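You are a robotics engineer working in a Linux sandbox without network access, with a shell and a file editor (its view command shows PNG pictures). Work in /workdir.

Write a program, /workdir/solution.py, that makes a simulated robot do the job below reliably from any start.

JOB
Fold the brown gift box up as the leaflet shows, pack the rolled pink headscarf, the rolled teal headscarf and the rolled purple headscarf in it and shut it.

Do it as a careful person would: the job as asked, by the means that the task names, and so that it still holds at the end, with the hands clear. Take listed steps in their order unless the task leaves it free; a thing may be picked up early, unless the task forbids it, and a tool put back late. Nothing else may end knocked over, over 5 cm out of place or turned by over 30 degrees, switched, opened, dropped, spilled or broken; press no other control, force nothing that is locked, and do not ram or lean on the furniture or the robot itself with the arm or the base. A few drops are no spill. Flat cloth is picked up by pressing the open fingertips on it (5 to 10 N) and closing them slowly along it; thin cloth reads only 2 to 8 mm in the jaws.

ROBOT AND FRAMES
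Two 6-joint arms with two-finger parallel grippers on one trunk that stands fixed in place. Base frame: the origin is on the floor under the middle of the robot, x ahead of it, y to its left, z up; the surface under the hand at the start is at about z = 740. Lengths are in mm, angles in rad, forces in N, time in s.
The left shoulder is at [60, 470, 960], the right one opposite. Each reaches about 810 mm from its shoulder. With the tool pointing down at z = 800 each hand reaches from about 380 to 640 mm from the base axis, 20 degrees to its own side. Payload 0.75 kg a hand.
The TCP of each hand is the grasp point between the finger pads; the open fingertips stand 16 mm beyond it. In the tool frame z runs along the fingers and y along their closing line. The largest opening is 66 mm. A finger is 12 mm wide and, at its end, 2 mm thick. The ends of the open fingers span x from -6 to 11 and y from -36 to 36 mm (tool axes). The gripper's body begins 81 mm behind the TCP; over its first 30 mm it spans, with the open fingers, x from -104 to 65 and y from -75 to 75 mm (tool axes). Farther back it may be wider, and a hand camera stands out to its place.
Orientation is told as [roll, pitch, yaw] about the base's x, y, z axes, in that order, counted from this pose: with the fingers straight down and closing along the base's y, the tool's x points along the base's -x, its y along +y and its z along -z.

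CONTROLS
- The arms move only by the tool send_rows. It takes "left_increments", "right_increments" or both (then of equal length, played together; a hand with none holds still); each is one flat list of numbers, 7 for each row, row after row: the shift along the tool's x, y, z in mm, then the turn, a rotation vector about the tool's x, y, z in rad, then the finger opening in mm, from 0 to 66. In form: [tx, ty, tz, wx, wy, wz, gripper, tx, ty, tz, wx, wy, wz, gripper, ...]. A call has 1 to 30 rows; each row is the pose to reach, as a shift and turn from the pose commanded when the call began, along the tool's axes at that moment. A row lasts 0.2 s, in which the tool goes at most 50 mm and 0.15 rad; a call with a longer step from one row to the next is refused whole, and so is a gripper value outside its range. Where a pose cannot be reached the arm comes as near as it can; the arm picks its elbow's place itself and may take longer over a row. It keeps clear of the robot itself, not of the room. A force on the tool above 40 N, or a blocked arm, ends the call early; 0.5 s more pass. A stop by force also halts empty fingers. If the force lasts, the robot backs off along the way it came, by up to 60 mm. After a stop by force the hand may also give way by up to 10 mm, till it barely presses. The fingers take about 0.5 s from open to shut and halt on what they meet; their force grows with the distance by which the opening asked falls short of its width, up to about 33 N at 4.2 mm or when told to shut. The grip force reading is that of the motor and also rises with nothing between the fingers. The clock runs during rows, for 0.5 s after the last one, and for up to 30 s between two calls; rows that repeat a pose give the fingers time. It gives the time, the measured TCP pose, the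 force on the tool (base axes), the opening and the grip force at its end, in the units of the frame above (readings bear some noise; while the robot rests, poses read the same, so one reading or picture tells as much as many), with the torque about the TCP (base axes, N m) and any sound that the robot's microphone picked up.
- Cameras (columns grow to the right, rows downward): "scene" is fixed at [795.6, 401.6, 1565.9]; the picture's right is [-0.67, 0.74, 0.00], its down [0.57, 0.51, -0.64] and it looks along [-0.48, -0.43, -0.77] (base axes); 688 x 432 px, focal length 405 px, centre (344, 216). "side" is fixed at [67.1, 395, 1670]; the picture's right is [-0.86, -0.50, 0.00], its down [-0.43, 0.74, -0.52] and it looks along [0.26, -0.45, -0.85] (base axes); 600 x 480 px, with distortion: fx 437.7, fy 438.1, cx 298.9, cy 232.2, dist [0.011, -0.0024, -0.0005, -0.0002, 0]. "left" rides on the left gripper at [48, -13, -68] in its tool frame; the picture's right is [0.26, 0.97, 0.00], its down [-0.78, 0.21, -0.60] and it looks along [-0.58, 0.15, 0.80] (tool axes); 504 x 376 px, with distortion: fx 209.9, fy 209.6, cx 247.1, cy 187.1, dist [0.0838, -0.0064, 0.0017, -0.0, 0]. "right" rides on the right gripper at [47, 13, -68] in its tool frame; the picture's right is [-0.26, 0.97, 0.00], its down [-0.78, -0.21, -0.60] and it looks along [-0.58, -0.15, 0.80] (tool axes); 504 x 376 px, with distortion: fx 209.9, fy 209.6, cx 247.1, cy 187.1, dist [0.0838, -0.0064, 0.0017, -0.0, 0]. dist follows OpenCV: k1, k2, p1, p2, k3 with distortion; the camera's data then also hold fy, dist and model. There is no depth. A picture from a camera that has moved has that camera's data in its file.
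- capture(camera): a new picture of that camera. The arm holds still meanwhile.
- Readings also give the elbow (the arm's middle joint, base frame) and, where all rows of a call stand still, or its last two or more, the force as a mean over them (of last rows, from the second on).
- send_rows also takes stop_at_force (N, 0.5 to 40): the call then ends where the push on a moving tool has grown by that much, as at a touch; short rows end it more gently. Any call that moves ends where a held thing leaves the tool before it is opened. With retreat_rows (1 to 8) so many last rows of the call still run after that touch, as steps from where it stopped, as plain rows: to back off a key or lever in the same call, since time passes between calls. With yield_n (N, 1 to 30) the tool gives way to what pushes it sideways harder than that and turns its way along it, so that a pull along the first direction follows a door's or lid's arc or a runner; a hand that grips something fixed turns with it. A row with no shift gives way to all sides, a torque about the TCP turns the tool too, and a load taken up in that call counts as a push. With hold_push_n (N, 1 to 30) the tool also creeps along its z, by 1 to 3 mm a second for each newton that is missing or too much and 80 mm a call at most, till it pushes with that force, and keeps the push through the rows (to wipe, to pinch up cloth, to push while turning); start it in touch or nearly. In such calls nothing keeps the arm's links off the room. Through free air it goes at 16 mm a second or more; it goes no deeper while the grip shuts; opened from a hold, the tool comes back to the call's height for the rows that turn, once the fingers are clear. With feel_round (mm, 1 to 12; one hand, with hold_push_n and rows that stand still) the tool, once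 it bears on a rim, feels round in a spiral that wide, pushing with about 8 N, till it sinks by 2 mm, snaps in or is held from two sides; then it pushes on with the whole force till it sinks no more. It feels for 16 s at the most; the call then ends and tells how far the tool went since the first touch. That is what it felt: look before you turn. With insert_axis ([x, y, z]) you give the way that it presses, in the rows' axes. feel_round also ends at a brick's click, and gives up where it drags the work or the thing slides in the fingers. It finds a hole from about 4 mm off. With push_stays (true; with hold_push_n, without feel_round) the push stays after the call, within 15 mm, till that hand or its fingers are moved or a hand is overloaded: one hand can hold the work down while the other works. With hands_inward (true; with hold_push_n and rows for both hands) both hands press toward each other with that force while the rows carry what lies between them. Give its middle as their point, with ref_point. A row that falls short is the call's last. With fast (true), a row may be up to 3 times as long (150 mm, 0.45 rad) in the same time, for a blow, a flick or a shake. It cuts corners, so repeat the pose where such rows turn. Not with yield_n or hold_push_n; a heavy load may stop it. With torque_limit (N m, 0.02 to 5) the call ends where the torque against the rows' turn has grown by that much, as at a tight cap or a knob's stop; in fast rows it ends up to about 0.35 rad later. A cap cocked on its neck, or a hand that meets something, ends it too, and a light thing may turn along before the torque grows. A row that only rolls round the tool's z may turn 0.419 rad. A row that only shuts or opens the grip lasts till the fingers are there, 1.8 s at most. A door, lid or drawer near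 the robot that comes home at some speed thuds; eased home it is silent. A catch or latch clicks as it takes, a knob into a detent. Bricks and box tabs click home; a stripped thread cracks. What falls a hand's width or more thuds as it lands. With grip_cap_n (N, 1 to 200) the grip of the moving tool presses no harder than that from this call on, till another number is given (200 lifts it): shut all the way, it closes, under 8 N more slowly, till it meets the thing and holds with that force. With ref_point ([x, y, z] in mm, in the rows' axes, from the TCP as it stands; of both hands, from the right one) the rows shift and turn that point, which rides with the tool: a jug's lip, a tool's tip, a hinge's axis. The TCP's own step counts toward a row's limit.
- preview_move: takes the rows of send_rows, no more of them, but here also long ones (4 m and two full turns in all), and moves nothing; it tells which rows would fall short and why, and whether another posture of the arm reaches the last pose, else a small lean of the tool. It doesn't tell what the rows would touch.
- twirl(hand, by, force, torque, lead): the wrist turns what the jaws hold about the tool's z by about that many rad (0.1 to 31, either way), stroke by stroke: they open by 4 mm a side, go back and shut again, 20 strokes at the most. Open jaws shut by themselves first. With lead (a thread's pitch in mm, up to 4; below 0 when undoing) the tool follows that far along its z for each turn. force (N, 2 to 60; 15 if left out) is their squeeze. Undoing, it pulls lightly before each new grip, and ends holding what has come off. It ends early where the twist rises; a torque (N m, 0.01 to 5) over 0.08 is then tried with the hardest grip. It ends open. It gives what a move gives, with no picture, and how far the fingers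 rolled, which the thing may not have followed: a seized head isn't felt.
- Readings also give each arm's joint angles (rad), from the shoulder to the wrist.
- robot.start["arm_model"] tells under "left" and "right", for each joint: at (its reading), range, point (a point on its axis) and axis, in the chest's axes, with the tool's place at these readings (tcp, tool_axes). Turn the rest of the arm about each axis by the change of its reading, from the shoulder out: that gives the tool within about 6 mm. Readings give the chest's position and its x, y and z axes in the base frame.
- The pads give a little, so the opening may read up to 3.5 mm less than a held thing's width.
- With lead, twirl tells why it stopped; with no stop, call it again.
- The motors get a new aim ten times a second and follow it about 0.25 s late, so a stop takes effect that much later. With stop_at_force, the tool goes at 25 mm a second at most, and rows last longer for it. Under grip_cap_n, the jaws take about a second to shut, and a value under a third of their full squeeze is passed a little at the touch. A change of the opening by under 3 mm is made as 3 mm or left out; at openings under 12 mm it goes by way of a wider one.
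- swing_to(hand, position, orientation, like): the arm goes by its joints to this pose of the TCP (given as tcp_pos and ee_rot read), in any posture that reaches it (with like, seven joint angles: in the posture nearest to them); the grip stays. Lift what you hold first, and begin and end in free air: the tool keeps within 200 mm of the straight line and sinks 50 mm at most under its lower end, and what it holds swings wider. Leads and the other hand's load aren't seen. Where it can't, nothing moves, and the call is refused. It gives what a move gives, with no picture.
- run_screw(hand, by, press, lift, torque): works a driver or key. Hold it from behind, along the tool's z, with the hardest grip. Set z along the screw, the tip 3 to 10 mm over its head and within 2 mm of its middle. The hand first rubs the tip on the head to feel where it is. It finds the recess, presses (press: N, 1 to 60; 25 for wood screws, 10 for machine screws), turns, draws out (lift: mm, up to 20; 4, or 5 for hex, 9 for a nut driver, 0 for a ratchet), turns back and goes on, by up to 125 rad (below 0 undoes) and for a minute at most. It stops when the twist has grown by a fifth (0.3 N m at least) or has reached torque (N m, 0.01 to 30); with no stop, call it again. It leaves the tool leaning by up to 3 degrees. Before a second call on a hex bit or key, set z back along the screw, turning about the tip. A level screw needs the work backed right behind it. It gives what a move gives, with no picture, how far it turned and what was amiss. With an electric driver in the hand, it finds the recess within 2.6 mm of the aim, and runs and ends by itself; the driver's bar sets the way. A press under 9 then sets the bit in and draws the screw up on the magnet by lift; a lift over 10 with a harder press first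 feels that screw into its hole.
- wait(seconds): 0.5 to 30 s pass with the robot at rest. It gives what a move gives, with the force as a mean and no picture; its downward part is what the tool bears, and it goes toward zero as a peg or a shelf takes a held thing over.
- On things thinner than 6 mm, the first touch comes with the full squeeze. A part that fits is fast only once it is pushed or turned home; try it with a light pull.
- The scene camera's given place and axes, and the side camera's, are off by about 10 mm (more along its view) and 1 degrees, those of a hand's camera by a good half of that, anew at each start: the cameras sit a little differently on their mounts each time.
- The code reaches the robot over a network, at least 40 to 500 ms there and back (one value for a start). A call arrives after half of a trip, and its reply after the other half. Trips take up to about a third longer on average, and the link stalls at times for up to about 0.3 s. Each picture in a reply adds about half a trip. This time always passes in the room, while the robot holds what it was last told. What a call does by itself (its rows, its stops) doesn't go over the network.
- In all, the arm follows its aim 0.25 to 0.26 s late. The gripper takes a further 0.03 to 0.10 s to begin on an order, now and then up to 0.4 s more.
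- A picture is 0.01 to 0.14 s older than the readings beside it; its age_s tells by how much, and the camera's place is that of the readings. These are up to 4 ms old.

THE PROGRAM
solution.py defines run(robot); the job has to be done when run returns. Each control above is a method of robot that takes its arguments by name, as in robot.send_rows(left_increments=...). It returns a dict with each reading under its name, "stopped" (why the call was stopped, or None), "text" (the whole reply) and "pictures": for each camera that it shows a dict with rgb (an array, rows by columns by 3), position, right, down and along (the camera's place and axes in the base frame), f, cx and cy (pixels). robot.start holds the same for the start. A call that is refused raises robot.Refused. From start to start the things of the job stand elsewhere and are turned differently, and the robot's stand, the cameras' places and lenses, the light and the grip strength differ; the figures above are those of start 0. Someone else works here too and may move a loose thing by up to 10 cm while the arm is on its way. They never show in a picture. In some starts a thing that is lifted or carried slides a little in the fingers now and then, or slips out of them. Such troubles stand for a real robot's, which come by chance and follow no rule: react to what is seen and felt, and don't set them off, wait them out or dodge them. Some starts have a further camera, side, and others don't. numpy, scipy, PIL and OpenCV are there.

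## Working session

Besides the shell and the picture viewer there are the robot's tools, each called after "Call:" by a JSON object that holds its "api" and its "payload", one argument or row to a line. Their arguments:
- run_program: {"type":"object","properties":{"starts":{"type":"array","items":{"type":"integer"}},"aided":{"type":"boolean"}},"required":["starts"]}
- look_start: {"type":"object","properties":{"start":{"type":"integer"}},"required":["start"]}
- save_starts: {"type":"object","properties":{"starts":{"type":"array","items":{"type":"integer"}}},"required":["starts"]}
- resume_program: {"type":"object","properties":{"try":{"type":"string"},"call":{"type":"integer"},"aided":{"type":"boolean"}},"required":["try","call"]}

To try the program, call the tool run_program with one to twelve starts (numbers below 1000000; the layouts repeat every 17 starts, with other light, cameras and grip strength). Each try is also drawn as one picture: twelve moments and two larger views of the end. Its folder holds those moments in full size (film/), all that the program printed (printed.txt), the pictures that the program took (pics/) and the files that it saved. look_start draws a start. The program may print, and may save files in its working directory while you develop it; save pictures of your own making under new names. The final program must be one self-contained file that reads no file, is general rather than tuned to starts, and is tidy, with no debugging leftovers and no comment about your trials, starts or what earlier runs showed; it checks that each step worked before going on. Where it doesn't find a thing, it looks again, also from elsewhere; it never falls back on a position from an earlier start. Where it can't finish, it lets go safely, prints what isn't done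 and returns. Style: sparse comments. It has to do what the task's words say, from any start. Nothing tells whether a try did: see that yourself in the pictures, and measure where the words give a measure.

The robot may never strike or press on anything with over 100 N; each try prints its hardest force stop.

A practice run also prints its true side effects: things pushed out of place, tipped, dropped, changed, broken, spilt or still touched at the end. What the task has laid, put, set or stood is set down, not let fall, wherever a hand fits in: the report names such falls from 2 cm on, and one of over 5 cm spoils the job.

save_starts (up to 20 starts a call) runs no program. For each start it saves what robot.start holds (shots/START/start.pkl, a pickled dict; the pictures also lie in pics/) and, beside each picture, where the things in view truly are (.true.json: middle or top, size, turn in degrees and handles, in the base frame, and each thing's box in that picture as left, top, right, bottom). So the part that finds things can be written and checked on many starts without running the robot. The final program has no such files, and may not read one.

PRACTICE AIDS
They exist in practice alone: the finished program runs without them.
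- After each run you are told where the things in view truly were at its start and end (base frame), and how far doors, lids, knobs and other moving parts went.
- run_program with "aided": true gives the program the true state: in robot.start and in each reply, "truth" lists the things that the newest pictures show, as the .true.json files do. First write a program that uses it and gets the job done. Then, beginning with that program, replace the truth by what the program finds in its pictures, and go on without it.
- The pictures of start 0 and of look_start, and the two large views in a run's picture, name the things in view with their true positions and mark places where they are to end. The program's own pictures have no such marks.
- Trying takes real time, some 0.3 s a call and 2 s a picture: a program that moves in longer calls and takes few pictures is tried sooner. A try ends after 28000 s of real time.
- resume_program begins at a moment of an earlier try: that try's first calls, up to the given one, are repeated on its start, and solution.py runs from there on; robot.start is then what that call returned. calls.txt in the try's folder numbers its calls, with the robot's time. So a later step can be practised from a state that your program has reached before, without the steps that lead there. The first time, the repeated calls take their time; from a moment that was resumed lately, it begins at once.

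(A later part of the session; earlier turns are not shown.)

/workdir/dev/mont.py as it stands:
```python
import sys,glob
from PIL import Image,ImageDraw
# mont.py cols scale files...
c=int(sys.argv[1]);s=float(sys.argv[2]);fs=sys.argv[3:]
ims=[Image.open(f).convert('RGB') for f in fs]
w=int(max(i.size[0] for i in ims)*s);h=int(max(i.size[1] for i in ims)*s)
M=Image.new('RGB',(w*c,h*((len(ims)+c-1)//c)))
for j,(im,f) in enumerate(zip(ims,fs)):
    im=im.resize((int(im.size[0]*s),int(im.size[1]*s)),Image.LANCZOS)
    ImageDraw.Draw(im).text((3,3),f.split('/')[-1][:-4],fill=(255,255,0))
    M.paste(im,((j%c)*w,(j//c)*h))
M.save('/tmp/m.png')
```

```bash
cd /workdir && cat src/60_fold.py; cat dev/dbg.py dev/exp.py build.sh dev/dry.py
```

```text
# ---------------------------------------------------------------- folding

class Crease:
    """A crease whose inner panel lies on the table, seen in section: u outward from it, z up from the table."""

    def __init__(self, box, name):
        _, point, out, outline = PANELS[name]
        outline = PANELS[{"top": "inner", "back": "lid"}.get(name, name)][3]
        self.out, self.along = box.way(*out, 0), box.way(out[1], -out[0], 0)
        reach = (np.array(outline) - point) @ out
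        self.width = reach.max()
        rim = np.array(outline)[reach > self.width - 0.1] @ (out[1], -out[0])
        self.middle = box.at(*point, 0) + self.along * (rim.max() + rim.min()) / 2
        self.half = (rim.max() - rim.min()) / 2

    def at(self, u, z, spot):
        return self.middle + self.out * u + UP * z + self.along * spot

    def on_panel(self, angle, r, off=0.0):
        """A point r from the crease and off behind the panel's outer face."""
        c, s = np.cos(rad(angle)), np.sin(rad(angle))
        return r * c + (CARD / 2 + off) * s, CARD / 2 + r * s - (CARD / 2 + off) * c

    def axes(self, roll, lean, flip):
        """Jaws across the crease; the wrist lies outward by roll and along the crease by lean."""
        back = np.cos(rad(lean)) * (np.cos(rad(roll)) * UP + np.sin(rad(roll)) * self.out) + np.sin(rad(lean)) * self.along
        across = np.cos(rad(roll)) * self.out - np.sin(rad(roll)) * UP
        return aim(-back, np.cross(across * flip, -back))


def family(name):
    return [name] + [n for child, panel in PANELS.items() if panel[0] == name for n in family(child)]


class Folder(Mover):
    def standing(self, but=(), box=None):
        """Points on the scarves and on the card that is off the table."""
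        points = (box or self.box).points([n for n in PANELS if n not in but])
        return np.vstack([points[points[:, 2] > TABLE + 9]] + [s.points() for s in self.scarves.values() if s])

    def poke(self, hand, name, top, spot, lean, flip, width, shove=13):
        """The outer finger's pad slides along the table into a flat panel's edge and takes it up by friction."""
        crease = Crease(self.box, name)
        R = crease.axes(np.degrees(4.5 / width), lean, flip)
        pose = lambda u, z: touch_pose(crease.at(u, z, spot), R, flip, width)
        force = lambda u, z: crease.out * u + UP * z
        rim, angles = crease.width, np.linspace(0, top, 9)
        self.go(hand, hand.solve(*pose(rim + 7, 25)), width)
        self.slide(hand, pose(rim + 6, 4), step=8)
        self.settle(hand, within=1.5)
        self.follow(hand, [pose(rim + u, 0.3) for u in (6, 6, 6, 3, 0, 0, 0, 0)],
                    push=[force(u, z) for u, z in ((0, -2), (0, -4), (0, -4), (-2, -4), (-4, -4), (-7, -4), (1 - shove, -3), (-shove, -3))])
        self.follow(hand, [pose(*crease.on_panel(a, rim, -0.5)) for a in angles],
                    push=[force(*rot_z(rad(a))[:2, :2] @ (-shove, 1 + min(a, 15) * 16 / rim)) for a in angles])
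        self.debug("poked", hand, crease)
        self.unload(hand)
        u, z = crease.on_panel(top, rim)
        self.follow(hand, [pose(u + 6, z + 8)] * 2 + [pose(rim + 10, z + 8)], push=np.zeros(3))

    @staticmethod
    def sweep_poses(crease, spot, lean, flip, width, roll, end, rest, top, count):
        """The outer finger comes down beside the raised edge, takes it up and goes on round the crease."""
        edge = lambda angle: vec(*crease.on_panel(angle, crease.width))
        under = np.clip(edge(rest)[1] - 4.5, 2, 10)
        face = under * vec(np.tan(rad(roll + 5)), 1)
        tips = [(edge(rest) - face + (11, 30), 0), (edge(rest) - face + (9, 0), 0)]
        for angle in np.linspace(rest, top, count):
            t = np.clip((angle - 40) / 45, 0, 1)
            tip = (1 - t) * (edge(angle) - face - (4, 0)) + t * vec(*crease.on_panel(angle, crease.width - 10))
            tips.append((tip, np.clip((angle - 50) / 70, 0, 1)))
        widths = [width + t * (28 - width) for _, t in tips]
        return [touch_pose(crease.at(*tip, spot), crease.axes(roll + t * (end - roll), lean, flip), flip, w)
                for (tip, t), w in zip(tips, widths)], widths

    def sweep(self, name, top):
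        crease, options = Crease(self.box, name), []
        rest = lambda: self.box.angles[name] + (name == "top") * self.box.angles["inner"]
        for hand, flip, lean, spot, (width, roll), end in product(
                self.hands, (1, -1), (0, 15, -15, 28, -28, 38, -38), (0, 0.6, -0.6), ((40, 20), (66, 20), (66, 12), (66, 6)), (12, 40)):
            how = spot * min(crease.half, 30 if name == "top" else 99), lean, flip, width, roll, end
            poses, widths = self.sweep_poses(crease, *how, rest(), top, 4)
            poses = [touch_pose(crease.at(crease.width, 0, how[0]), crease.axes(5, lean, flip), flip, width)] + poses
            options.append(Move(hand, poses, [width] + widths, abs(lean) / 6 + 2 * abs(spot) - roll / 6, how))
        works = self.rate(options, self.standing(family(name)))
        swept = np.vstack([self.standing(box=self.box.copy(**{name: a})) for a in (90, min(top, 160))])
        if name == "top":
            spots = [(abs(x) / 15, (x, -92)) for x in (-15, 0, 15)]
        elif PANELS[name][0] == "base":
            spots = [(abs(y) / 25, (x, y)) for x in (-25, 25) for y in (-45, -20, 20, 45)]
        else:
            spots = [((200 - y) / 25 if name == "flap" else abs(y - 190) / 25, (x, y)) for x in (-45, 0, 45) for y in (150, 180, 220)]
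        score, work, hold = self.pair(works, self.holds(spots, swept, width=14 if name == "top" else 36))
        hand = work.hand
        self.hold(hold, 24)
        self.debug(f"sweep {name} {hand.name} {np.round(work.how)} {score:.0f}", hold.hand)
        for _ in range(3):
            if rest() < 8.5:
                self.poke(hand, name, 40, *work.how[:4])
                self.locate()
                hold.hand.anchor = hold.hand.tip()
        crease = Crease(self.box, name)
        poses, widths = self.sweep_poses(crease, *work.how, rest(), top, int(top / 9))
        self.go(hand, hand.solve(*poses[0]), widths[0])
        self.slide(hand, poses[1], step=8)
        self.settle(hand, within=1.5)
        self.follow(hand, between(poses[1], poses[2], 5))
        self.drive(hand, poses[3:], widths[3:], chunk=3, limit=26)
        self.debug("top", hand, crease)
        self.unload(hand)
        back = poses[:1:-1]
        self.follow(hand, back[:len(back) * 2 // 3])
        self.lift(hand, 45)
        self.lift(hold.hand, 25)

    def forks(self, name, spots, avoid):
        """Holds with the jaws astride a wall and the inner tip on the base."""
        crease, options = Crease(self.box, name), []
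        top = crease.on_panel(self.box.angles[name], crease.width)[0] - CARD / 2
        for hand, flip, lean, (cost, spot) in product(self.hands, (1, -1), (12, -12, 22, -22, 32, -32, 44, -44), spots):
            R = crease.axes(-4, lean, flip)
            tips = [(top, 80), (top, 38), (0, CARD)]
            poses = [touch_pose(crease.at(u, z, spot - np.tan(rad(lean)) * (CARD - z) * 0.5), R) for u, z in tips]
            options.append(Move(hand, poses, 40, cost + abs(lean) / 12))
        return self.rate(options, avoid)

    def fork(self, move, force=20):
        hand = move.hand
        self.go(hand, hand.solve(*move.poses[0]), 44)
        down = between(*move.poses[:2], 12) + between(move.poses[1], raised(move.poses[2], 5), 6)
        self.follow(hand, down, np.interp(np.arange(len(down)), [0, len(down) - 5, len(down) - 1], [44, 44, 16]))
        self.follow(hand, [raised(move.poses[2], 1)] * 2, 7)
        hand.holding = self.press(hand, -UP * force)
        hand.anchor = hand.tip()

    def unfork(self, move):
        self.unload(move.hand)
        self.follow(move.hand, [move.hand.pose()] * 2, 20, np.zeros(3))
        self.follow(move.hand, between(move.poses[2], move.poses[1], 8) + move.poses[:1], 44)

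    def ear_poses(self, name, R, angles):
        side, (_, y), (_, out), outline = PANELS[name]
        touches = []
        for angle in angles:
            box = self.box.copy(**{name: angle, side: 87})
            F, t = box.frames()[name]
            touches.append(backed(touch_pose(F @ vec(np.sign(outline[0][0]) * 126, y + out * 34, 0) + t, R), box, name))
        return zip(*touches)

    def ear(self, name, top):
        options, side, first = [], PANELS[name][0], self.box.angles[name] - 22
        for hand, lean, way, yaw in product(self.hands, (0, 15, 28, 42), (-45, -20, 0, 20, 45), range(0, 360, 90)):
            if lean or not way:
                back = rot_z(hand.side * rad(90 - way))[:, 0]
                R = aim(-UP * np.cos(rad(lean)) - back * np.sin(rad(lean)), rot_z(rad(yaw) + self.box.yaw)[:, 0])
                poses, depths = self.ear_poses(name, R, np.linspace(first, top, 4))
                options.append(Move(hand, [raised(poses[0], 30), *poses], 0, max(depths) / 4 + lean / 20, R))
        avoid = self.standing([side, name])
        works = self.rate(options, avoid)
        away = np.sign(Crease(self.box, side).along @ self.box.way(0, -PANELS[name][1][1], 0))
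        score, work, hold = self.pair(works, self.forks(side, [(0, 5 * away), (2, 20 * away), (2, -10 * away)], avoid))
        hand, (poses, _) = work.hand, self.ear_poses(name, work.how, np.linspace(first, top, 17))
        self.fork(hold)
        self.debug(f"ear {name} {hand.name} {score:.0f}", hold.hand)
        self.go(hand, hand.solve(*work.poses[0]), 0)
        self.slide(hand, poses[0], step=10)
        self.settle(hand, within=2)
        self.follow(hand, poses[:8])
        self.drive(hand, poses[8:], chunk=3, limit=14)
        self.debug(f"top {work.how[:, 2]} {work.cost:.1f}", hand)
        self.unload(hand)
        self.follow(hand, poses[:6:-1])
        self.lift(hand, 40)
        self.unfork(hold)

    def raise_poses(self, spot, lean, flip, count):
        """The outer finger slides in under the front wall and stands it up."""
        crease, rest = Crease(self.box, "front"), self.box.angles["front"]
        start = vec(*crease.on_panel(rest, 38, 4))
        start[1] = max(start[1], 4)
        tips = [start + (50, 42), start + (12, 0), start] + [crease.on_panel(a, 37) for a in np.linspace(rest + 5, 89, count)]
        return [touch_pose(crease.at(*tip, spot), crease.axes(48, lean, flip), flip, 66) for tip in tips]

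    def roll_poses(self, spot, lean, flip, angles):
        """With the outer finger on the front wall, the inner one takes the inner wall over and down."""
        crease, poses, widths = Crease(self.box, "front"), [], []
        for rolled in angles:
            F, t = self.box.copy(front=89, top=min(rolled, 90), inner=max(rolled - 90, 0)).frames()["inner"]
            point = F @ vec(0, -126.3 - 33, 0) + t - crease.middle
            tip = vec(point @ crease.out, point[2])
            u, z = crease.on_panel(89, 36) - tip
            roll = np.clip(np.degrees(np.arctan2(-z, u)), -8, 50)
            widths.append(u / np.cos(rad(roll)) + 0.06 * (roll < -7) * (50 - tip[1]))
            poses.append(touch_pose(crease.at(*tip, spot), crease.axes(roll, lean, flip), -flip, widths[-1]))
        return poses, widths

    def pry(self, hand, spot, lean, flip):
        """The outer fingertip wedges the front wall up at the creased wall top."""
        crease = Crease(self.box, "front")
        pose = lambda u, z: touch_pose(crease.at(u, z, spot), crease.axes(45, lean, flip), flip, 66)
        force = lambda u, z: crease.out * u + UP * z
        self.go(hand, hand.solve(*pose(98, 46)), 66)
        self.slide(hand, pose(56, 5), step=10)
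        self.settle(hand, within=1.5)
        self.follow(hand, [pose(u, 1.5) for u in (56, 56, 53, 50, 50, 50)], push=[force(u, -2) for u in (0, 0, -2, -5, -9, -10)])
        angles = np.linspace(0, 45, 9)
        arc = [pose(*crease.on_panel(a, 50, -1.5)) for a in angles]
        self.follow(hand, arc, push=[force(*rot_z(rad(a))[:2, :2] @ (-10, min(7, a / 2))) for a in angles])
        self.debug("pried", hand, crease)
        self.unload(hand)
        self.follow(hand, [arc[5], pose(52, 20), pose(60, 20)], push=np.zeros(3))

    def roll(self):
        options = []
        for flip, lean, spot in product((1, -1), (0, 12, -12), (0, 20, -20)):
            poses, widths = self.roll_poses(spot, lean, flip, (60, 100, 140, 180))
            poses = self.raise_poses(spot, lean, flip, 2) + poses
            options.append(Move(self.right, poses, [66] * 5 + widths, abs(lean) / 6 + abs(spot) / 10, (spot, lean, flip)))
        standing = self.standing(family("front"))
        holds = self.holds([((45 - y) / 15, (0, y)) for y in (25, 45)], standing, [self.left])
        score, work, hold = self.pair(self.rate(options, standing), holds)
        hand = work.hand
        self.hold(hold, 26)
        for _ in range(3):
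            if self.box.angles["front"] < 15:
                self.pry(hand, *work.how)
                self.locate()
                hold.hand.anchor = hold.hand.tip()
        crease = Crease(self.box, "front")
        poses = self.raise_poses(*work.how, 9)
        if np.linalg.norm(hand.pose()[0] - poses[1][0]) > 60:
            self.go(hand, hand.solve(*poses[0]), 66)
        self.slide(hand, poses[1], step=8)
        self.settle(hand, within=1.5)
        self.slide(hand, poses[2], step=5)
        self.debug(f"roll {np.round(work.how)} {score:.0f}", hand, crease)
        self.drive(hand, poses[3:])
        self.debug("up", hand, crease, ("scene", "right"))
        for angles in ((48, 54, 60, 66), (72, 78, 84, 90), (80, 70, 60), (70, 78, 86, 92), (98, 105, 112), (120, 128, 136), (143, 150)):
            ok = self.drive(hand, *self.roll_poses(*work.how, angles))
            self.debug(f"{angles[-1]} {ok}", hand, crease, ("scene", "right"))
        spot, lean, flip = work.how
        pose = lambda u, z, roll, w: touch_pose(crease.at(u, z, spot), crease.axes(roll, lean, flip), -flip, w)
        for u, z, roll, w, grip, pull in ((-23, 17, -10, 28, 27, 0), (-25, 11, -12, 32, 30, 0), (-26, 5, -14, 35, 32, 0), (-22, 5, -14, 31, 0, 0.1), (-20, 5, -12, 28, 0, 8)):
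            if grip:
                self.drive(hand, [pose(u, z, roll, w)] * 2, grip)
            else:
                hand.load = hand.load * 0
                self.follow(hand, [pose(u, z, roll, w)] * 4, grip, push=crease.out * pull)
            self.debug(f"{u} {z} " + self.heard, hand, crease, ("scene", "right"))
        for roll, down, cap in ((-8, 0.1, 200), (-8, 12, 200), (-14, 20, 200), (-14, 15, 12), (-14, 10, 6)):
            self.follow(hand, [pose(-8, 5, roll, 10)] * 4, 0, push=-UP * down, grip_cap_n=cap)
            self.debug(f"down {down} {cap} " + self.heard, hand, crease, ("scene", "right"))
        self.unload(hand)
        self.follow(hand, [hand.pose()] * 3, 66, grip_cap_n=200)
        self.debug("opened", hand, crease, ("scene", "right"))
        self.lift(hand, 70)
        self.lift(hold.hand, 25)


import pickle
np.set_printoptions(precision=1, suppress=True, linewidth=170)
NAMES = {'left side': 'side-', 'right side': 'side+', 'left front ear': 'front ear-', 'right front ear': 'front ear+', 'left back ear': 'back ear-',
         'right back ear': 'back ear+', 'front wall': 'front', 'wall top': 'top', 'inner wall': 'inner', 'back wall': 'back', 'lid': 'lid', 'lid flap': 'flap',
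         'left lid wing': 'wing-', 'right lid wing': 'wing+', '': 'base'}
def true_things(r):
    return {NAMES.get(t['name'].replace('brown gift box', '').strip(), t['name']): t for t in r.get('truth', [])}
def truth(rig, cams=('scene',), tag='', only=None):
    T = {}
    for c in cams:
        T |= true_things(rig.robot.capture(camera=c))
    b = T.get('base', {})
    print('  T', tag, b.get('centre'), b.get('yaw'), b.get('tilt'), {k: t['now'] for k, t in T.items() if abs(t.get('now', 0)) > .4 and (not only or k in only)})
    return T
def _trouble(self, reply):
    print('  TROUBLE', [l[:150] for l in reply['text'].split('\n') if not l.startswith(('left_', 'right_', 'time', 'chest', 'truth')) and 'joints allow' not in l])
Rig.trouble = _trouble
def save_state(rig, name, **more):
    pickle.dump(([h.__dict__ for h in rig.hands], more), open(name, 'wb'))
def load_state(rig, name):
    hs, more = pickle.load(open(name, 'rb'))
    for h, d in zip(rig.hands, hs): h.__dict__.update(d)
    return more
def jmove(rig, h, q, g=None, **kw):
    n = int(np.ceil(max(abs(q - h.goal).max() / .1, 2)))
    return rig.play({h: [(h.goal + (q - h.goal) * (k + 1) / n, h.grip if g is None else g) for k in range(n)]}, **kw)
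def lpath(h, p, R, g=None, v=30):
    p0, R0 = h.pose(h.goal); r = turn_of(R0.T @ R)
    n = int(np.ceil(max(np.linalg.norm(p - p0) / v, np.linalg.norm(r) / (v / 300), 1)))
    P = [(h.solve(p0 + (p - p0) * (k + 1) / n, R0 @ turn(r * (k + 1) / n)), h.grip if g is None else g) for k in range(n)]
    assert all(q is not None for q, _ in P), 'unreachable'
    return P
def dev_calibrate(rig):
    b = true_things(rig.robot.start)['base']; box = Box(*b['centre'][:2], rad(b['yaw'])); views = []
    for h in rig.hands:
        o = rig.other(h)
        jmove(rig, o, o.solve(vec(280, o.side * 420, 1000), aim((0, 0, -1), (-1, 0, 0))))
        for dy, yaw, tilt, z in ((60, -1.7, .1, 900), (0, -.6, .3, 880), (40, .4, -.1, 920), (-30, 1.4, .35, 870), (60, 2.2, .1, 900)):
            x = rot_z(h.side * -1.0 + yaw * h.side) @ vec(-1, 0, 0)
            R = aim(-UP + x * tilt + vec(0, -h.side * .25, 0), x)
            look = R @ vec(-.3, 0, .95); p = box.at(0, 50 + h.side * dy, 0) + look * (z + 70 - TABLE) / look[2] - R @ h.eye
            q = h.solve(p, R)
            if q is None: print('no', h.name, yaw); continue
            jmove(rig, h, q, 66); views.append(rig.picture(h))
        fit_eye(h, [v for v in views if v.hand is h])
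    box2, good, mis = calibrate(rig.hands, views, box)
    print('calib', mis, box2.x - box.x, box2.y - box.y, np.degrees(box2.yaw - box.yaw))
    for h in rig.hands: print(h.offset * 1e3, h.shift, h.sag * 1e3)
    return box2
def true_box(T):
    ang = {k: t['now'] for k, t in T.items() if 'now' in t}
    b = T['base']; return ang, b
def dev_locate(job, cams=('scene',)):
    T = {}
    for c in cams: T |= true_things(job.robot.capture(camera=c))
    job.box.angles.update({k: t['now'] for k, t in T.items() if 'now' in t})
    names = [k for k in T if k in PANELS and k != 'base' and PANELS[k][0] == 'base'] 
    def err(x):
        b = Box(*x, job.box.angles); e = []
        if 'base' in T: e += [b.x - T['base']['centre'][0], b.y - T['base']['centre'][1], np.degrees(b.yaw) - T['base']['yaw']]
        for k in T:
            if k in ('side+', 'side-', 'front', 'back'): e += list(b.at(*PANELS[k][1], 0)[:2] - T[k]['pivot'][:2])
        return e + [(x[0] - job.box.x) * 1e-3, (x[1] - job.box.y) * 1e-3, x[2] - job.box.yaw]
    x = least_squares(err, [job.box.x, job.box.y, job.box.yaw]).x + job.gauge
    job.box.x, job.box.y, job.box.yaw = x
    return T
def _debug(job, tag, hand=None, crease=None, cams=None):
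    s = tag
    if hand:
        p, R = hand.pose()
        if crease:
            tips = [touch_pose(p * 0, R, f, hand.width)[0] for f in (1, -1)]
            s += ' tips ' + str(np.array(sorted([((p - t - crease.middle) @ crease.out, (p - t)[2] - TABLE) for t in tips])).ravel())
        s += f' w{hand.width:.1f}/{hand.grip:.0f} g{hand.squeeze:.0f} F{hand.force}'
        o = job.other(hand)
        if o.holding is not None: s += f' d{o.drift()[:2]} H{o.force}'
    T = {}
    for c in cams or ((hand.name,) if hand else ('scene',)): T |= true_things(job.robot.capture(camera=c))
    b = T.get('base', {}); last = job.__dict__.setdefault('last', {})
    now = {k: t['now'] for k, t in T.items() if 'now' in t and abs(t['now'] - last.get(k, 0)) > .9}; last.update(now)
    print(s, b.get('centre'), b.get('yaw'), b.get('tilt') or '', now)
Mover.debug = _debug
def save_job(job, name='state.pkl'):
    save_state(job, name, box=vars(job.box), gauge=job.gauge, last=job.__dict__.get('last', {}), leaflet=job.leaflet and (*job.leaflet.foot[:2], np.arctan2(job.leaflet.R[1, 0], job.leaflet.R[0, 0])))
def load_job(job, name):
    m = load_state(job, name); job.box = Box(**m['box']); job.gauge = m['gauge']; job.last = m['last']
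    job.leaflet = m['leaflet'] and Leaflet(*m['leaflet'])
    for h in job.hands: h.holding = None
def dev_start(job):
    b = true_things(job.robot.start)['base']; job.box = dev_calibrate(job); job.gauge = np.zeros(3)
    mine = job.box.copy(); dev_locate(job); job.gauge = vec(mine.x - job.box.x, mine.y - job.box.y, mine.yaw - job.box.yaw); job.box = mine
    job.park(job.right, job.left)
_rate = Mover.rate

Mover.locate = lambda job: dev_locate(job, ('scene', 'right', 'left'))

class Counted:
    def __init__(s, robot, n): s.__dict__.update(r=robot, n=n, start=robot.start, Refused=robot.Refused)
    def __getattr__(s, name):
        def call(**k): s.n += 1; return getattr(s.r, name)(**k)
        return call
def _pack(o):
    if isinstance(o, dict): return {k: _pack(v) for k, v in o.items()}
    if isinstance(o, (list, tuple)): return type(o)(_pack(v) for v in o)
    if type(o).__name__ in globals() and hasattr(o, '__dict__'): return {'__class__': type(o).__name__, 'd': _pack(o.__dict__)}
    return o
def _unpack(o):
    if isinstance(o, dict) and '__class__' in o:
        x = object.__new__(globals()[o['__class__']]); x.__dict__.update(_unpack(o['d'])); return x
    if isinstance(o, dict): return {k: _unpack(v) for k, v in o.items()}
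    if isinstance(o, (list, tuple)): return type(o)(_unpack(v) for v in o)
    return o
def mark(job, name):
    job.robot.wait(seconds=.5)
    d = {k: v for k, v in job.__dict__.items() if k not in ('robot', 'left', 'right', 'views')}
    if not DRY: pickle.dump((job.robot.n, _pack(d)), open(name + '.pkl', 'wb'))
    print('MARK', name, job.robot.n)
DRY = False
def begin(robot, name=None, cls=None):
    job = (cls or Folder)(Counted(robot, 0))
    if name and name.endswith('cal.pkl'): load_job(job, '/workdir/runs/' + name); job.robot.n = 25
    elif name:
        job.robot.n, d = pickle.load(open('/workdir/runs/' + name, 'rb')); job.__dict__.update(_unpack(d)); job.left, job.right = job.hands; [h.read(robot.start) for h in job.hands if not DRY]; [setattr(h, 'squeeze', 0) for h in job.hands]
    return job
def run(robot):
    job = begin(robot, '035_start4/rolled.pkl')
    job.locate()
    job.drag(Box(385, -90, 0, job.box.angles), job.standing())
    for name in ('wing+', 'wing-', 'flap'):
        job.locate(); job.sweep(name, 176)
    job.park(job.right, job.left); job.locate(); job.debug('end'); mark(job, 'wings')
#!/bin/bash
cd /workdir; cat src/*.py "$@" > solution.py; python3 -m py_compile solution.py
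import sys, pickle, runpy, numpy as np
S = runpy.run_path('/workdir/solution.py'); G = S['run'].__globals__
class Fake:
    class Refused(Exception): pass
    def __init__(s): s.start = pickle.load(open('/workdir/shots/4/start.pkl','rb')); s.r = dict(s.start, stopped=None, text='', truth=[])
    def __getattr__(s, n): return lambda **k: s.r
def note(self, reply):
    for h in self.hands: h.q = h.aimed + h.sag - h.band * h.way - h.load; h.width = h.grip; h.force = np.zeros(3)
    return reply
G['Rig'].note = note
def press(self, hand, force): return force
G['Mover'].press = press
G['truth'] = G['dev_locate'] = lambda *a, **k: {}
G['DRY'] = True
G['save_state'] = lambda *a, **k: None
F = G['Folder']
def poke(self, hand, name, top, *a, o=F.poke, **k):
    o(self, hand, name, top, *a, **k); self.box.angles[name] = .53 * top - 3
F.poke = poke
for n, f in (('sweep', lambda t: .53 * t - 3), ('ear', lambda t: .53 * t - 3)):
    def w(self, name, top, o=getattr(F, n), f=f): r = o(self, name, top); self.box.angles[name] = f(top); return r
    setattr(F, n, w)
S['run'](Fake())
```

Call:
{"api": "resume_program", "payload": {
  "try": "035_start4",
  "call": 499,
  "aided": true
}}

```text
start 4: the program ran to its end; ended at 761 s after 156 calls; force stops 2, the hardest at 48 N; side effects: none; picture: runs/036_start4/film.png
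truly, at the start (base frame, mm): brown gift box middle [401.0, -42.0, 741.0], turned 0.0 degrees; rolled pink headscarf middle [529.0, 325.0, 752.0], turned 117.0 degrees; brown gift box inside top [401.0, -40.0, 743.0], turned 0.0 degrees; rolled teal headscarf middle [333.0, -296.0, 752.0], turned -114.0 degrees; rolled purple headscarf middle [509.0, -291.0, 752.0], turned -111.0 degrees; brown gift box left back ear middle [280.0, 53.0, 741.0], turned to 0.0 degrees (shut 90.0, open 0.0); brown gift box left lid wing middle [290.0, 147.0, 741.0], turned to 0.0 degrees (shut 90.0, open 0.0); brown gift box inner wall middle [401.0, -192.0, 741.0], turned to -0.0 degrees (shut 90.0, open 0.0); brown gift box wall top middle [401.0, -165.0, 741.0], turned to -0.0 degrees (shut 90.0, open 0.0); brown gift box left side middle [280.0, -42.0, 741.0], turned to 0.0 degrees (shut 90.0, open 0.0); brown gift box front wall middle [401.0, -137.0, 741.0], turned to -0.0 degrees (shut 90.0, open 0.0); brown gift box back wall middle [401.0, 54.0, 741.0], turned to -0.0 degrees (shut 90.0, open 0.0); brown gift box left front ear middle [281.0, -139.0, 741.0], turned to -0.0 degrees (shut 90.0, open 0.0); brown gift box lid middle [400.0, 145.0, 741.0], turned to -0.0 degrees (shut 90.0, open 0.0); brown gift box lid flap middle [400.0, 231.0, 741.0], turned to 0.0 degrees (shut 90.0, open 0.0); brown gift box right front ear middle [522.0, -139.0, 741.0], turned to -0.0 degrees (shut 90.0, open 0.0)
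truly, at the end (base frame, mm): brown gift box middle [378.0, -94.0, 742.0], turned -1.0 degrees; rolled pink headscarf middle [529.0, 325.0, 752.0], turned 117.0 degrees; brown gift box inside top [378.0, -92.0, 743.0], turned -1.0 degrees; rolled teal headscarf middle [333.0, -296.0, 752.0], turned -114.0 degrees; rolled purple headscarf middle [509.0, -291.0, 752.0], turned -111.0 degrees; brown gift box wall top middle [377.0, -163.0, 790.0], turned to 81.5 degrees (shut 90.0, open 0.0); brown gift box front wall middle [377.0, -166.0, 766.0], turned to 89.5 degrees (shut 90.0, open 0.0); brown gift box inner wall middle [377.0, -159.0, 767.0], turned to 97.5 degrees (shut 90.0, open 0.0); brown gift box lid flap middle [381.0, 157.0, 761.0], turned to 95.0 degrees (shut 90.0, open 0.0); brown gift box right front ear middle [444.0, -163.0, 765.0], turned to 89.6 degrees (shut 90.0, open 0.0); brown gift box left side middle [281.0, -93.0, 766.0], turned to 89.5 degrees (shut 90.0, open 0.0); brown gift box left lid wing middle [289.0, 96.0, 760.0], turned to 93.8 degrees (shut 90.0, open 0.0); brown gift box lid middle [380.0, 92.0, 741.0], turned to 0.0 degrees (shut 90.0, open 0.0); brown gift box right side middle [474.0, -95.0, 766.0], turned to 90.4 degrees (shut 90.0, open 0.0); brown gift box right lid wing middle [472.0, 94.0, 760.0], turned to 89.5 degrees (shut 90.0, open 0.0); brown gift box left back ear middle [309.0, -22.0, 766.0], turned to 83.9 degrees (shut 90.0, open 0.0)
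truly, parts that move: brown gift box left back ear turns from 90 (shut) to 0 (open) degrees: 0 at the start, 0 to 84 on the way, 83.9 at the end; brown gift box left lid wing turns from 90 (shut) to 0 (open) degrees: 0 at the start, 0 to 172 on the way, 93.8 at the end; brown gift box inner wall turns from 90 (shut) to 0 (open) degrees: -0 at the start, -0 to 109.9 on the way, 97.5 at the end; brown gift box wall top turns from 90 (shut) to 0 (open) degrees: -0 at the start, -0 to 98.8 on the way, 81.5 at the end; brown gift box left side turns from 90 (shut) to 0 (open) degrees: 0 at the start, 0 to 90.5 on the way, 89.5 at the end; brown gift box front wall turns from 90 (shut) to 0 (open) degrees: -0 at the start, -0 to 91.4 on the way, 89.5 at the end; brown gift box back wall turns from 90 (shut) to 0 (open) degrees: -0 at the start, -3.3 to 0.3 on the way, -0 at the end; brown gift box left front ear turns from 90 (shut) to 0 (open) degrees: -0 at the start, -0 to 109.5 on the way, 89.6 at the end
sweep wing+ left [  0. -28.   1.  40.  20.  40.] 8 w36.1/36 g0 F[-0.5 -3.5 26.9] [381.0, -88.0, 742.0] 0.0  {'flap': 1.0, 'back': -1.2}
poked tips [-13.2  32.9  29.3  28.5] w42.3/40 g6 F[15.7 -0.1  4.6] d[-13.9   3.9] H[-8.9  9.6 25.6] [381.0, -88.0, 742.0] 0.0  {'wing+': 44.4}
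top tips [-51.7  26.4 -31.    9. ] w26.6/28 g0 F[4.5 1.3 5.5] d[0.8 0.5] H[-3.5  8.2 25.7] [381.0, -88.0, 742.0] 0.0  {'wing+': 172.0}
sweep wing- left [ 0. 38. -1. 66.  6. 12.] 4 w35.8/36 g0 F[ 2.7  3.  21.2] [381.0, -90.0, 742.0] 0.0  {'wing+': 89.5}
  TROUBLE ['stops so far: 2, the hardest at 43 N', 'stopped in row 1 (left hand): the force on the tool passed its limit at 43 N (the readings are from after the stop); the commanded pose is now the mea']
  TROUBLE ['stops so far: 3, the hardest at 48 N', 'stopped in row 3 (left hand): the force on the tool passed its limit at 48 N (the readings are from after the stop); the commanded pose is now the mea']
poked tips [-70.6  36.   -5.   29.9] w65.8/66 g0 F[ 0.4  0.7 -1.2] d[-1.8  0.1] H[ 9.3 -1.3 24.5] [380.0, -90.0, 742.0] 0.0  {}
poked tips [-38.9  33.1  27.5  29. ] w66.1/66 g1 F[-16.9   6.7   7.9] d[-0.1 -0.2] H[10.4 -1.9 21.4] [379.0, -91.0, 742.0] 0.0  {'wing-': 46.6}
top tips [-60.1  14.1 -32.6   8.3] w27.7/28 g0 F[ 0.3 -0.5  4.9] d[-0.4 -0.3] H[-0.1  3.8 20. ] [379.0, -91.0, 742.0] 0.0  {'wing-': 172.0}
sweep flap left [ 0.  0.  1. 40. 20. 40.] 13 w36.1/36 g0 F[ 0.2  2.9 26. ] [379.0, -91.0, 742.0] 0.0  {'back': -0.2, 'wing-': 93.8}
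poked tips [-25.8  40.4  15.2  34.7] w40.9/40 g2 F[ 2.4  5.2 -1.5] d[ 0.1 -0.2] H[ 0.6 -8.2 27.2] [379.0, -92.0, 742.0] 0.0  {'flap': 69.7}
top tips [-58.8  26.5 -38.7   9.3] w26.0/28 g0 F[-0.9 -2.8  7.6] d[ 0.2 -1.5] H[-0.5 -1.5 24.7] [378.0, -94.0, 742.0] -1.0  {'flap': 172.0}
end [378.0, -94.0, 742.0] -1.0  {'flap': 95.0}
MARK wings 655
```

View /workdir/runs/036_start4/film.png

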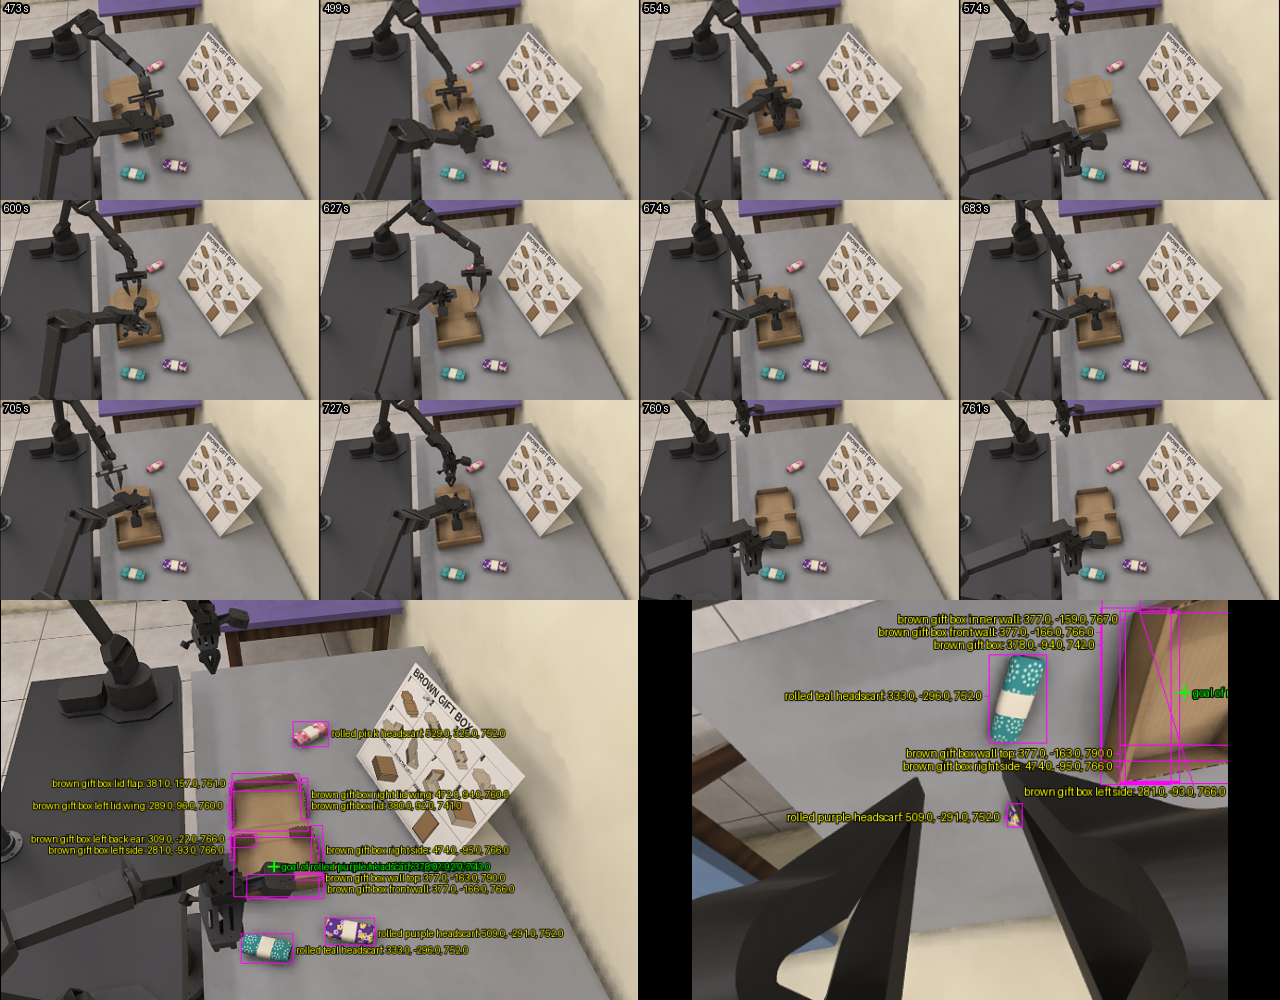

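```bash
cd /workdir; grep -n "" runs/036_start4/calls.txt | sed -n 560,600p | cut -c1-200; ls runs/036_start4/ runs/036_start4/pics | head -60
```

```text
560:560 650.0 s send_rows
561:561 650.0 s capture
562:562 650.1 s capture
563:563 650.2 s capture
564:564 655.0 s send_rows
565:565 656.4 s send_rows
566:566 657.6 s send_rows
567:567 657.6 s capture
568:568 664.3 s send_rows
569:569 665.9 s send_rows
570:570 667.1 s send_rows
571:571 667.8 s send_rows
572:572 668.6 s send_rows
573:573 669.6 s send_rows
574:574 672.1 s send_rows
575:575 672.2 s capture
576:576 673.7 s send_rows
577:577 673.7 s capture
578:578 673.8 s capture
579:579 673.9 s capture
580:580 675.1 s send_rows
581:581 676.3 s send_rows
582:582 677.0 s send_rows
583:583 679.2 s send_rows
584:584 681.6 s send_rows
585:585 681.6 s capture
586:586 683.0 s send_rows
587:587 683.0 s capture
588:588 683.1 s capture
589:589 683.2 s capture
590:590 684.4 s send_rows
591:591 685.8 s send_rows
592:592 686.6 s send_rows
593:593 687.8 s send_rows
594:594 689.0 s send_rows
595:595 690.2 s send_rows
596:596 691.6 s send_rows
597:597 692.8 s send_rows
598:598 693.9 s send_rows
599:599 695.1 s send_rows
600:600 695.8 s send_rows
runs/036_start4/:
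calls.txt
film
film.png
pics
printed.txt
solution.py
wings.pkl

runs/036_start4/pics:
552_scene.json
552_scene.png
553_right.json
553_right.png
554_left.json
554_left.png
573_scene.json
573_scene.png
574_right.json
574_right.png
575_left.json
575_left.png
580_right.json
580_right.png
589_left.json
589_left.png
591_scene.json
591_scene.png
592_right.json
592_right.png
593_left.json
593_left.png
607_left.json
607_left.png
613_scene.json
613_scene.png
614_right.json
614_right.png
615_left.json
615_left.png
619_right.json
619_right.png
627_left.json
627_left.png
629_scene.json
629_scene.png
630_right.json
630_right.png
631_left.json
631_left.png
637_left.json
637_left.png
639_scene.json
639_scene.png
640_right.json
640_right.png
641_left.json
641_left.png
654_left.json
654_left.png
```

```bash
cd /workdir && python3 dev/mont.py 3 0.85 runs/036_start4/pics/573_scene.png runs/036_start4/pics/575_left.png runs/036_start4/pics/589_left.png runs/036_start4/pics/591_scene.png runs/036_start4/pics/593_left.png runs/036_start4/pics/607_left.png; ls runs/036_start4/film; cat runs/036_start4/printed.txt | cut -c1-400 | sed -n 4,9p
```

```text
00_473s.png
01_499s.png
02_554s.png
03_574s.png
04_600s.png
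05_627s.png
06_674s.png
07_683s.png
08_705s.png
09_727s.png
10_760s.png
11_761s.png
sweep wing- left [ 0. 38. -1. 66.  6. 12.] 4 w35.8/36 g0 F[ 2.7  3.  21.2] [381.0, -90.0, 742.0] 0.0  {'wing+': 89.5}
  TROUBLE ['stops so far: 2, the hardest at 43 N', 'stopped in row 1 (left hand): the force on the tool passed its limit at 43 N (the readings are from after the stop); the commanded pose is now the mea']
  TROUBLE ['stops so far: 3, the hardest at 48 N', 'stopped in row 3 (left hand): the force on the tool passed its limit at 48 N (the readings are from after the stop); the commanded pose is now the mea']
poked tips [-70.6  36.   -5.   29.9] w65.8/66 g0 F[ 0.4  0.7 -1.2] d[-1.8  0.1] H[ 9.3 -1.3 24.5] [380.0, -90.0, 742.0] 0.0  {}
poked tips [-38.9  33.1  27.5  29. ] w66.1/66 g1 F[-16.9   6.7   7.9] d[-0.1 -0.2] H[10.4 -1.9 21.4] [379.0, -91.0, 742.0] 0.0  {'wing-': 46.6}
top tips [-60.1  14.1 -32.6   8.3] w27.7/28 g0 F[ 0.3 -0.5  4.9] d[-0.4 -0.3] H[-0.1  3.8 20. ] [379.0, -91.0, 742.0] 0.0  {'wing-': 172.0}
```

View /tmp/m.png

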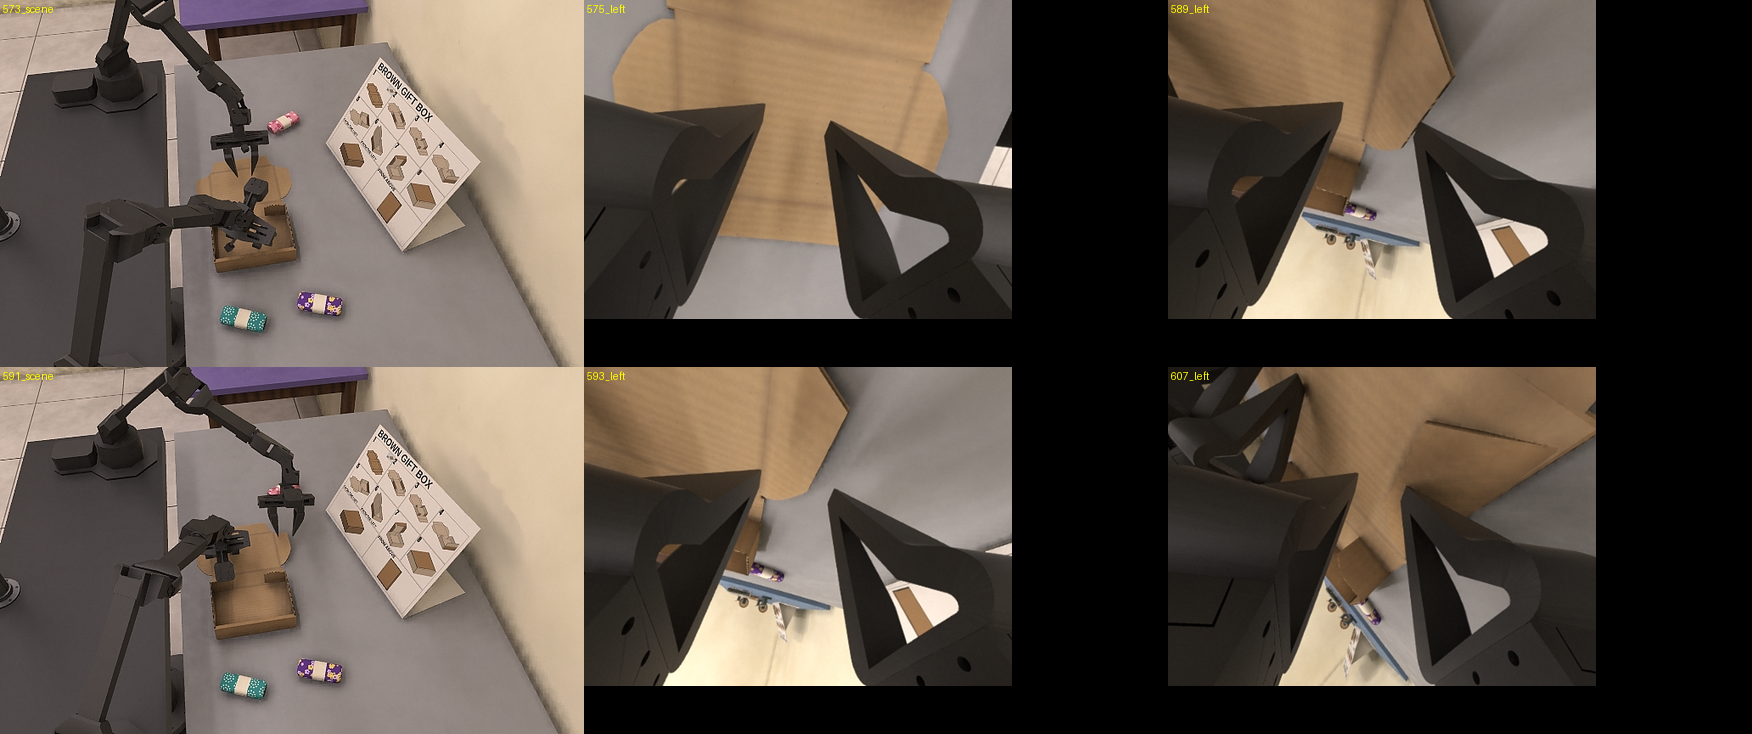

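```bash
cd /workdir && python3 dev/mont.py 2 1.0 runs/036_start4/film/06_674s.png runs/036_start4/pics/629_scene.png runs/036_start4/pics/627_left.png runs/036_start4/pics/637_left.png
```

```text
(no output)
```

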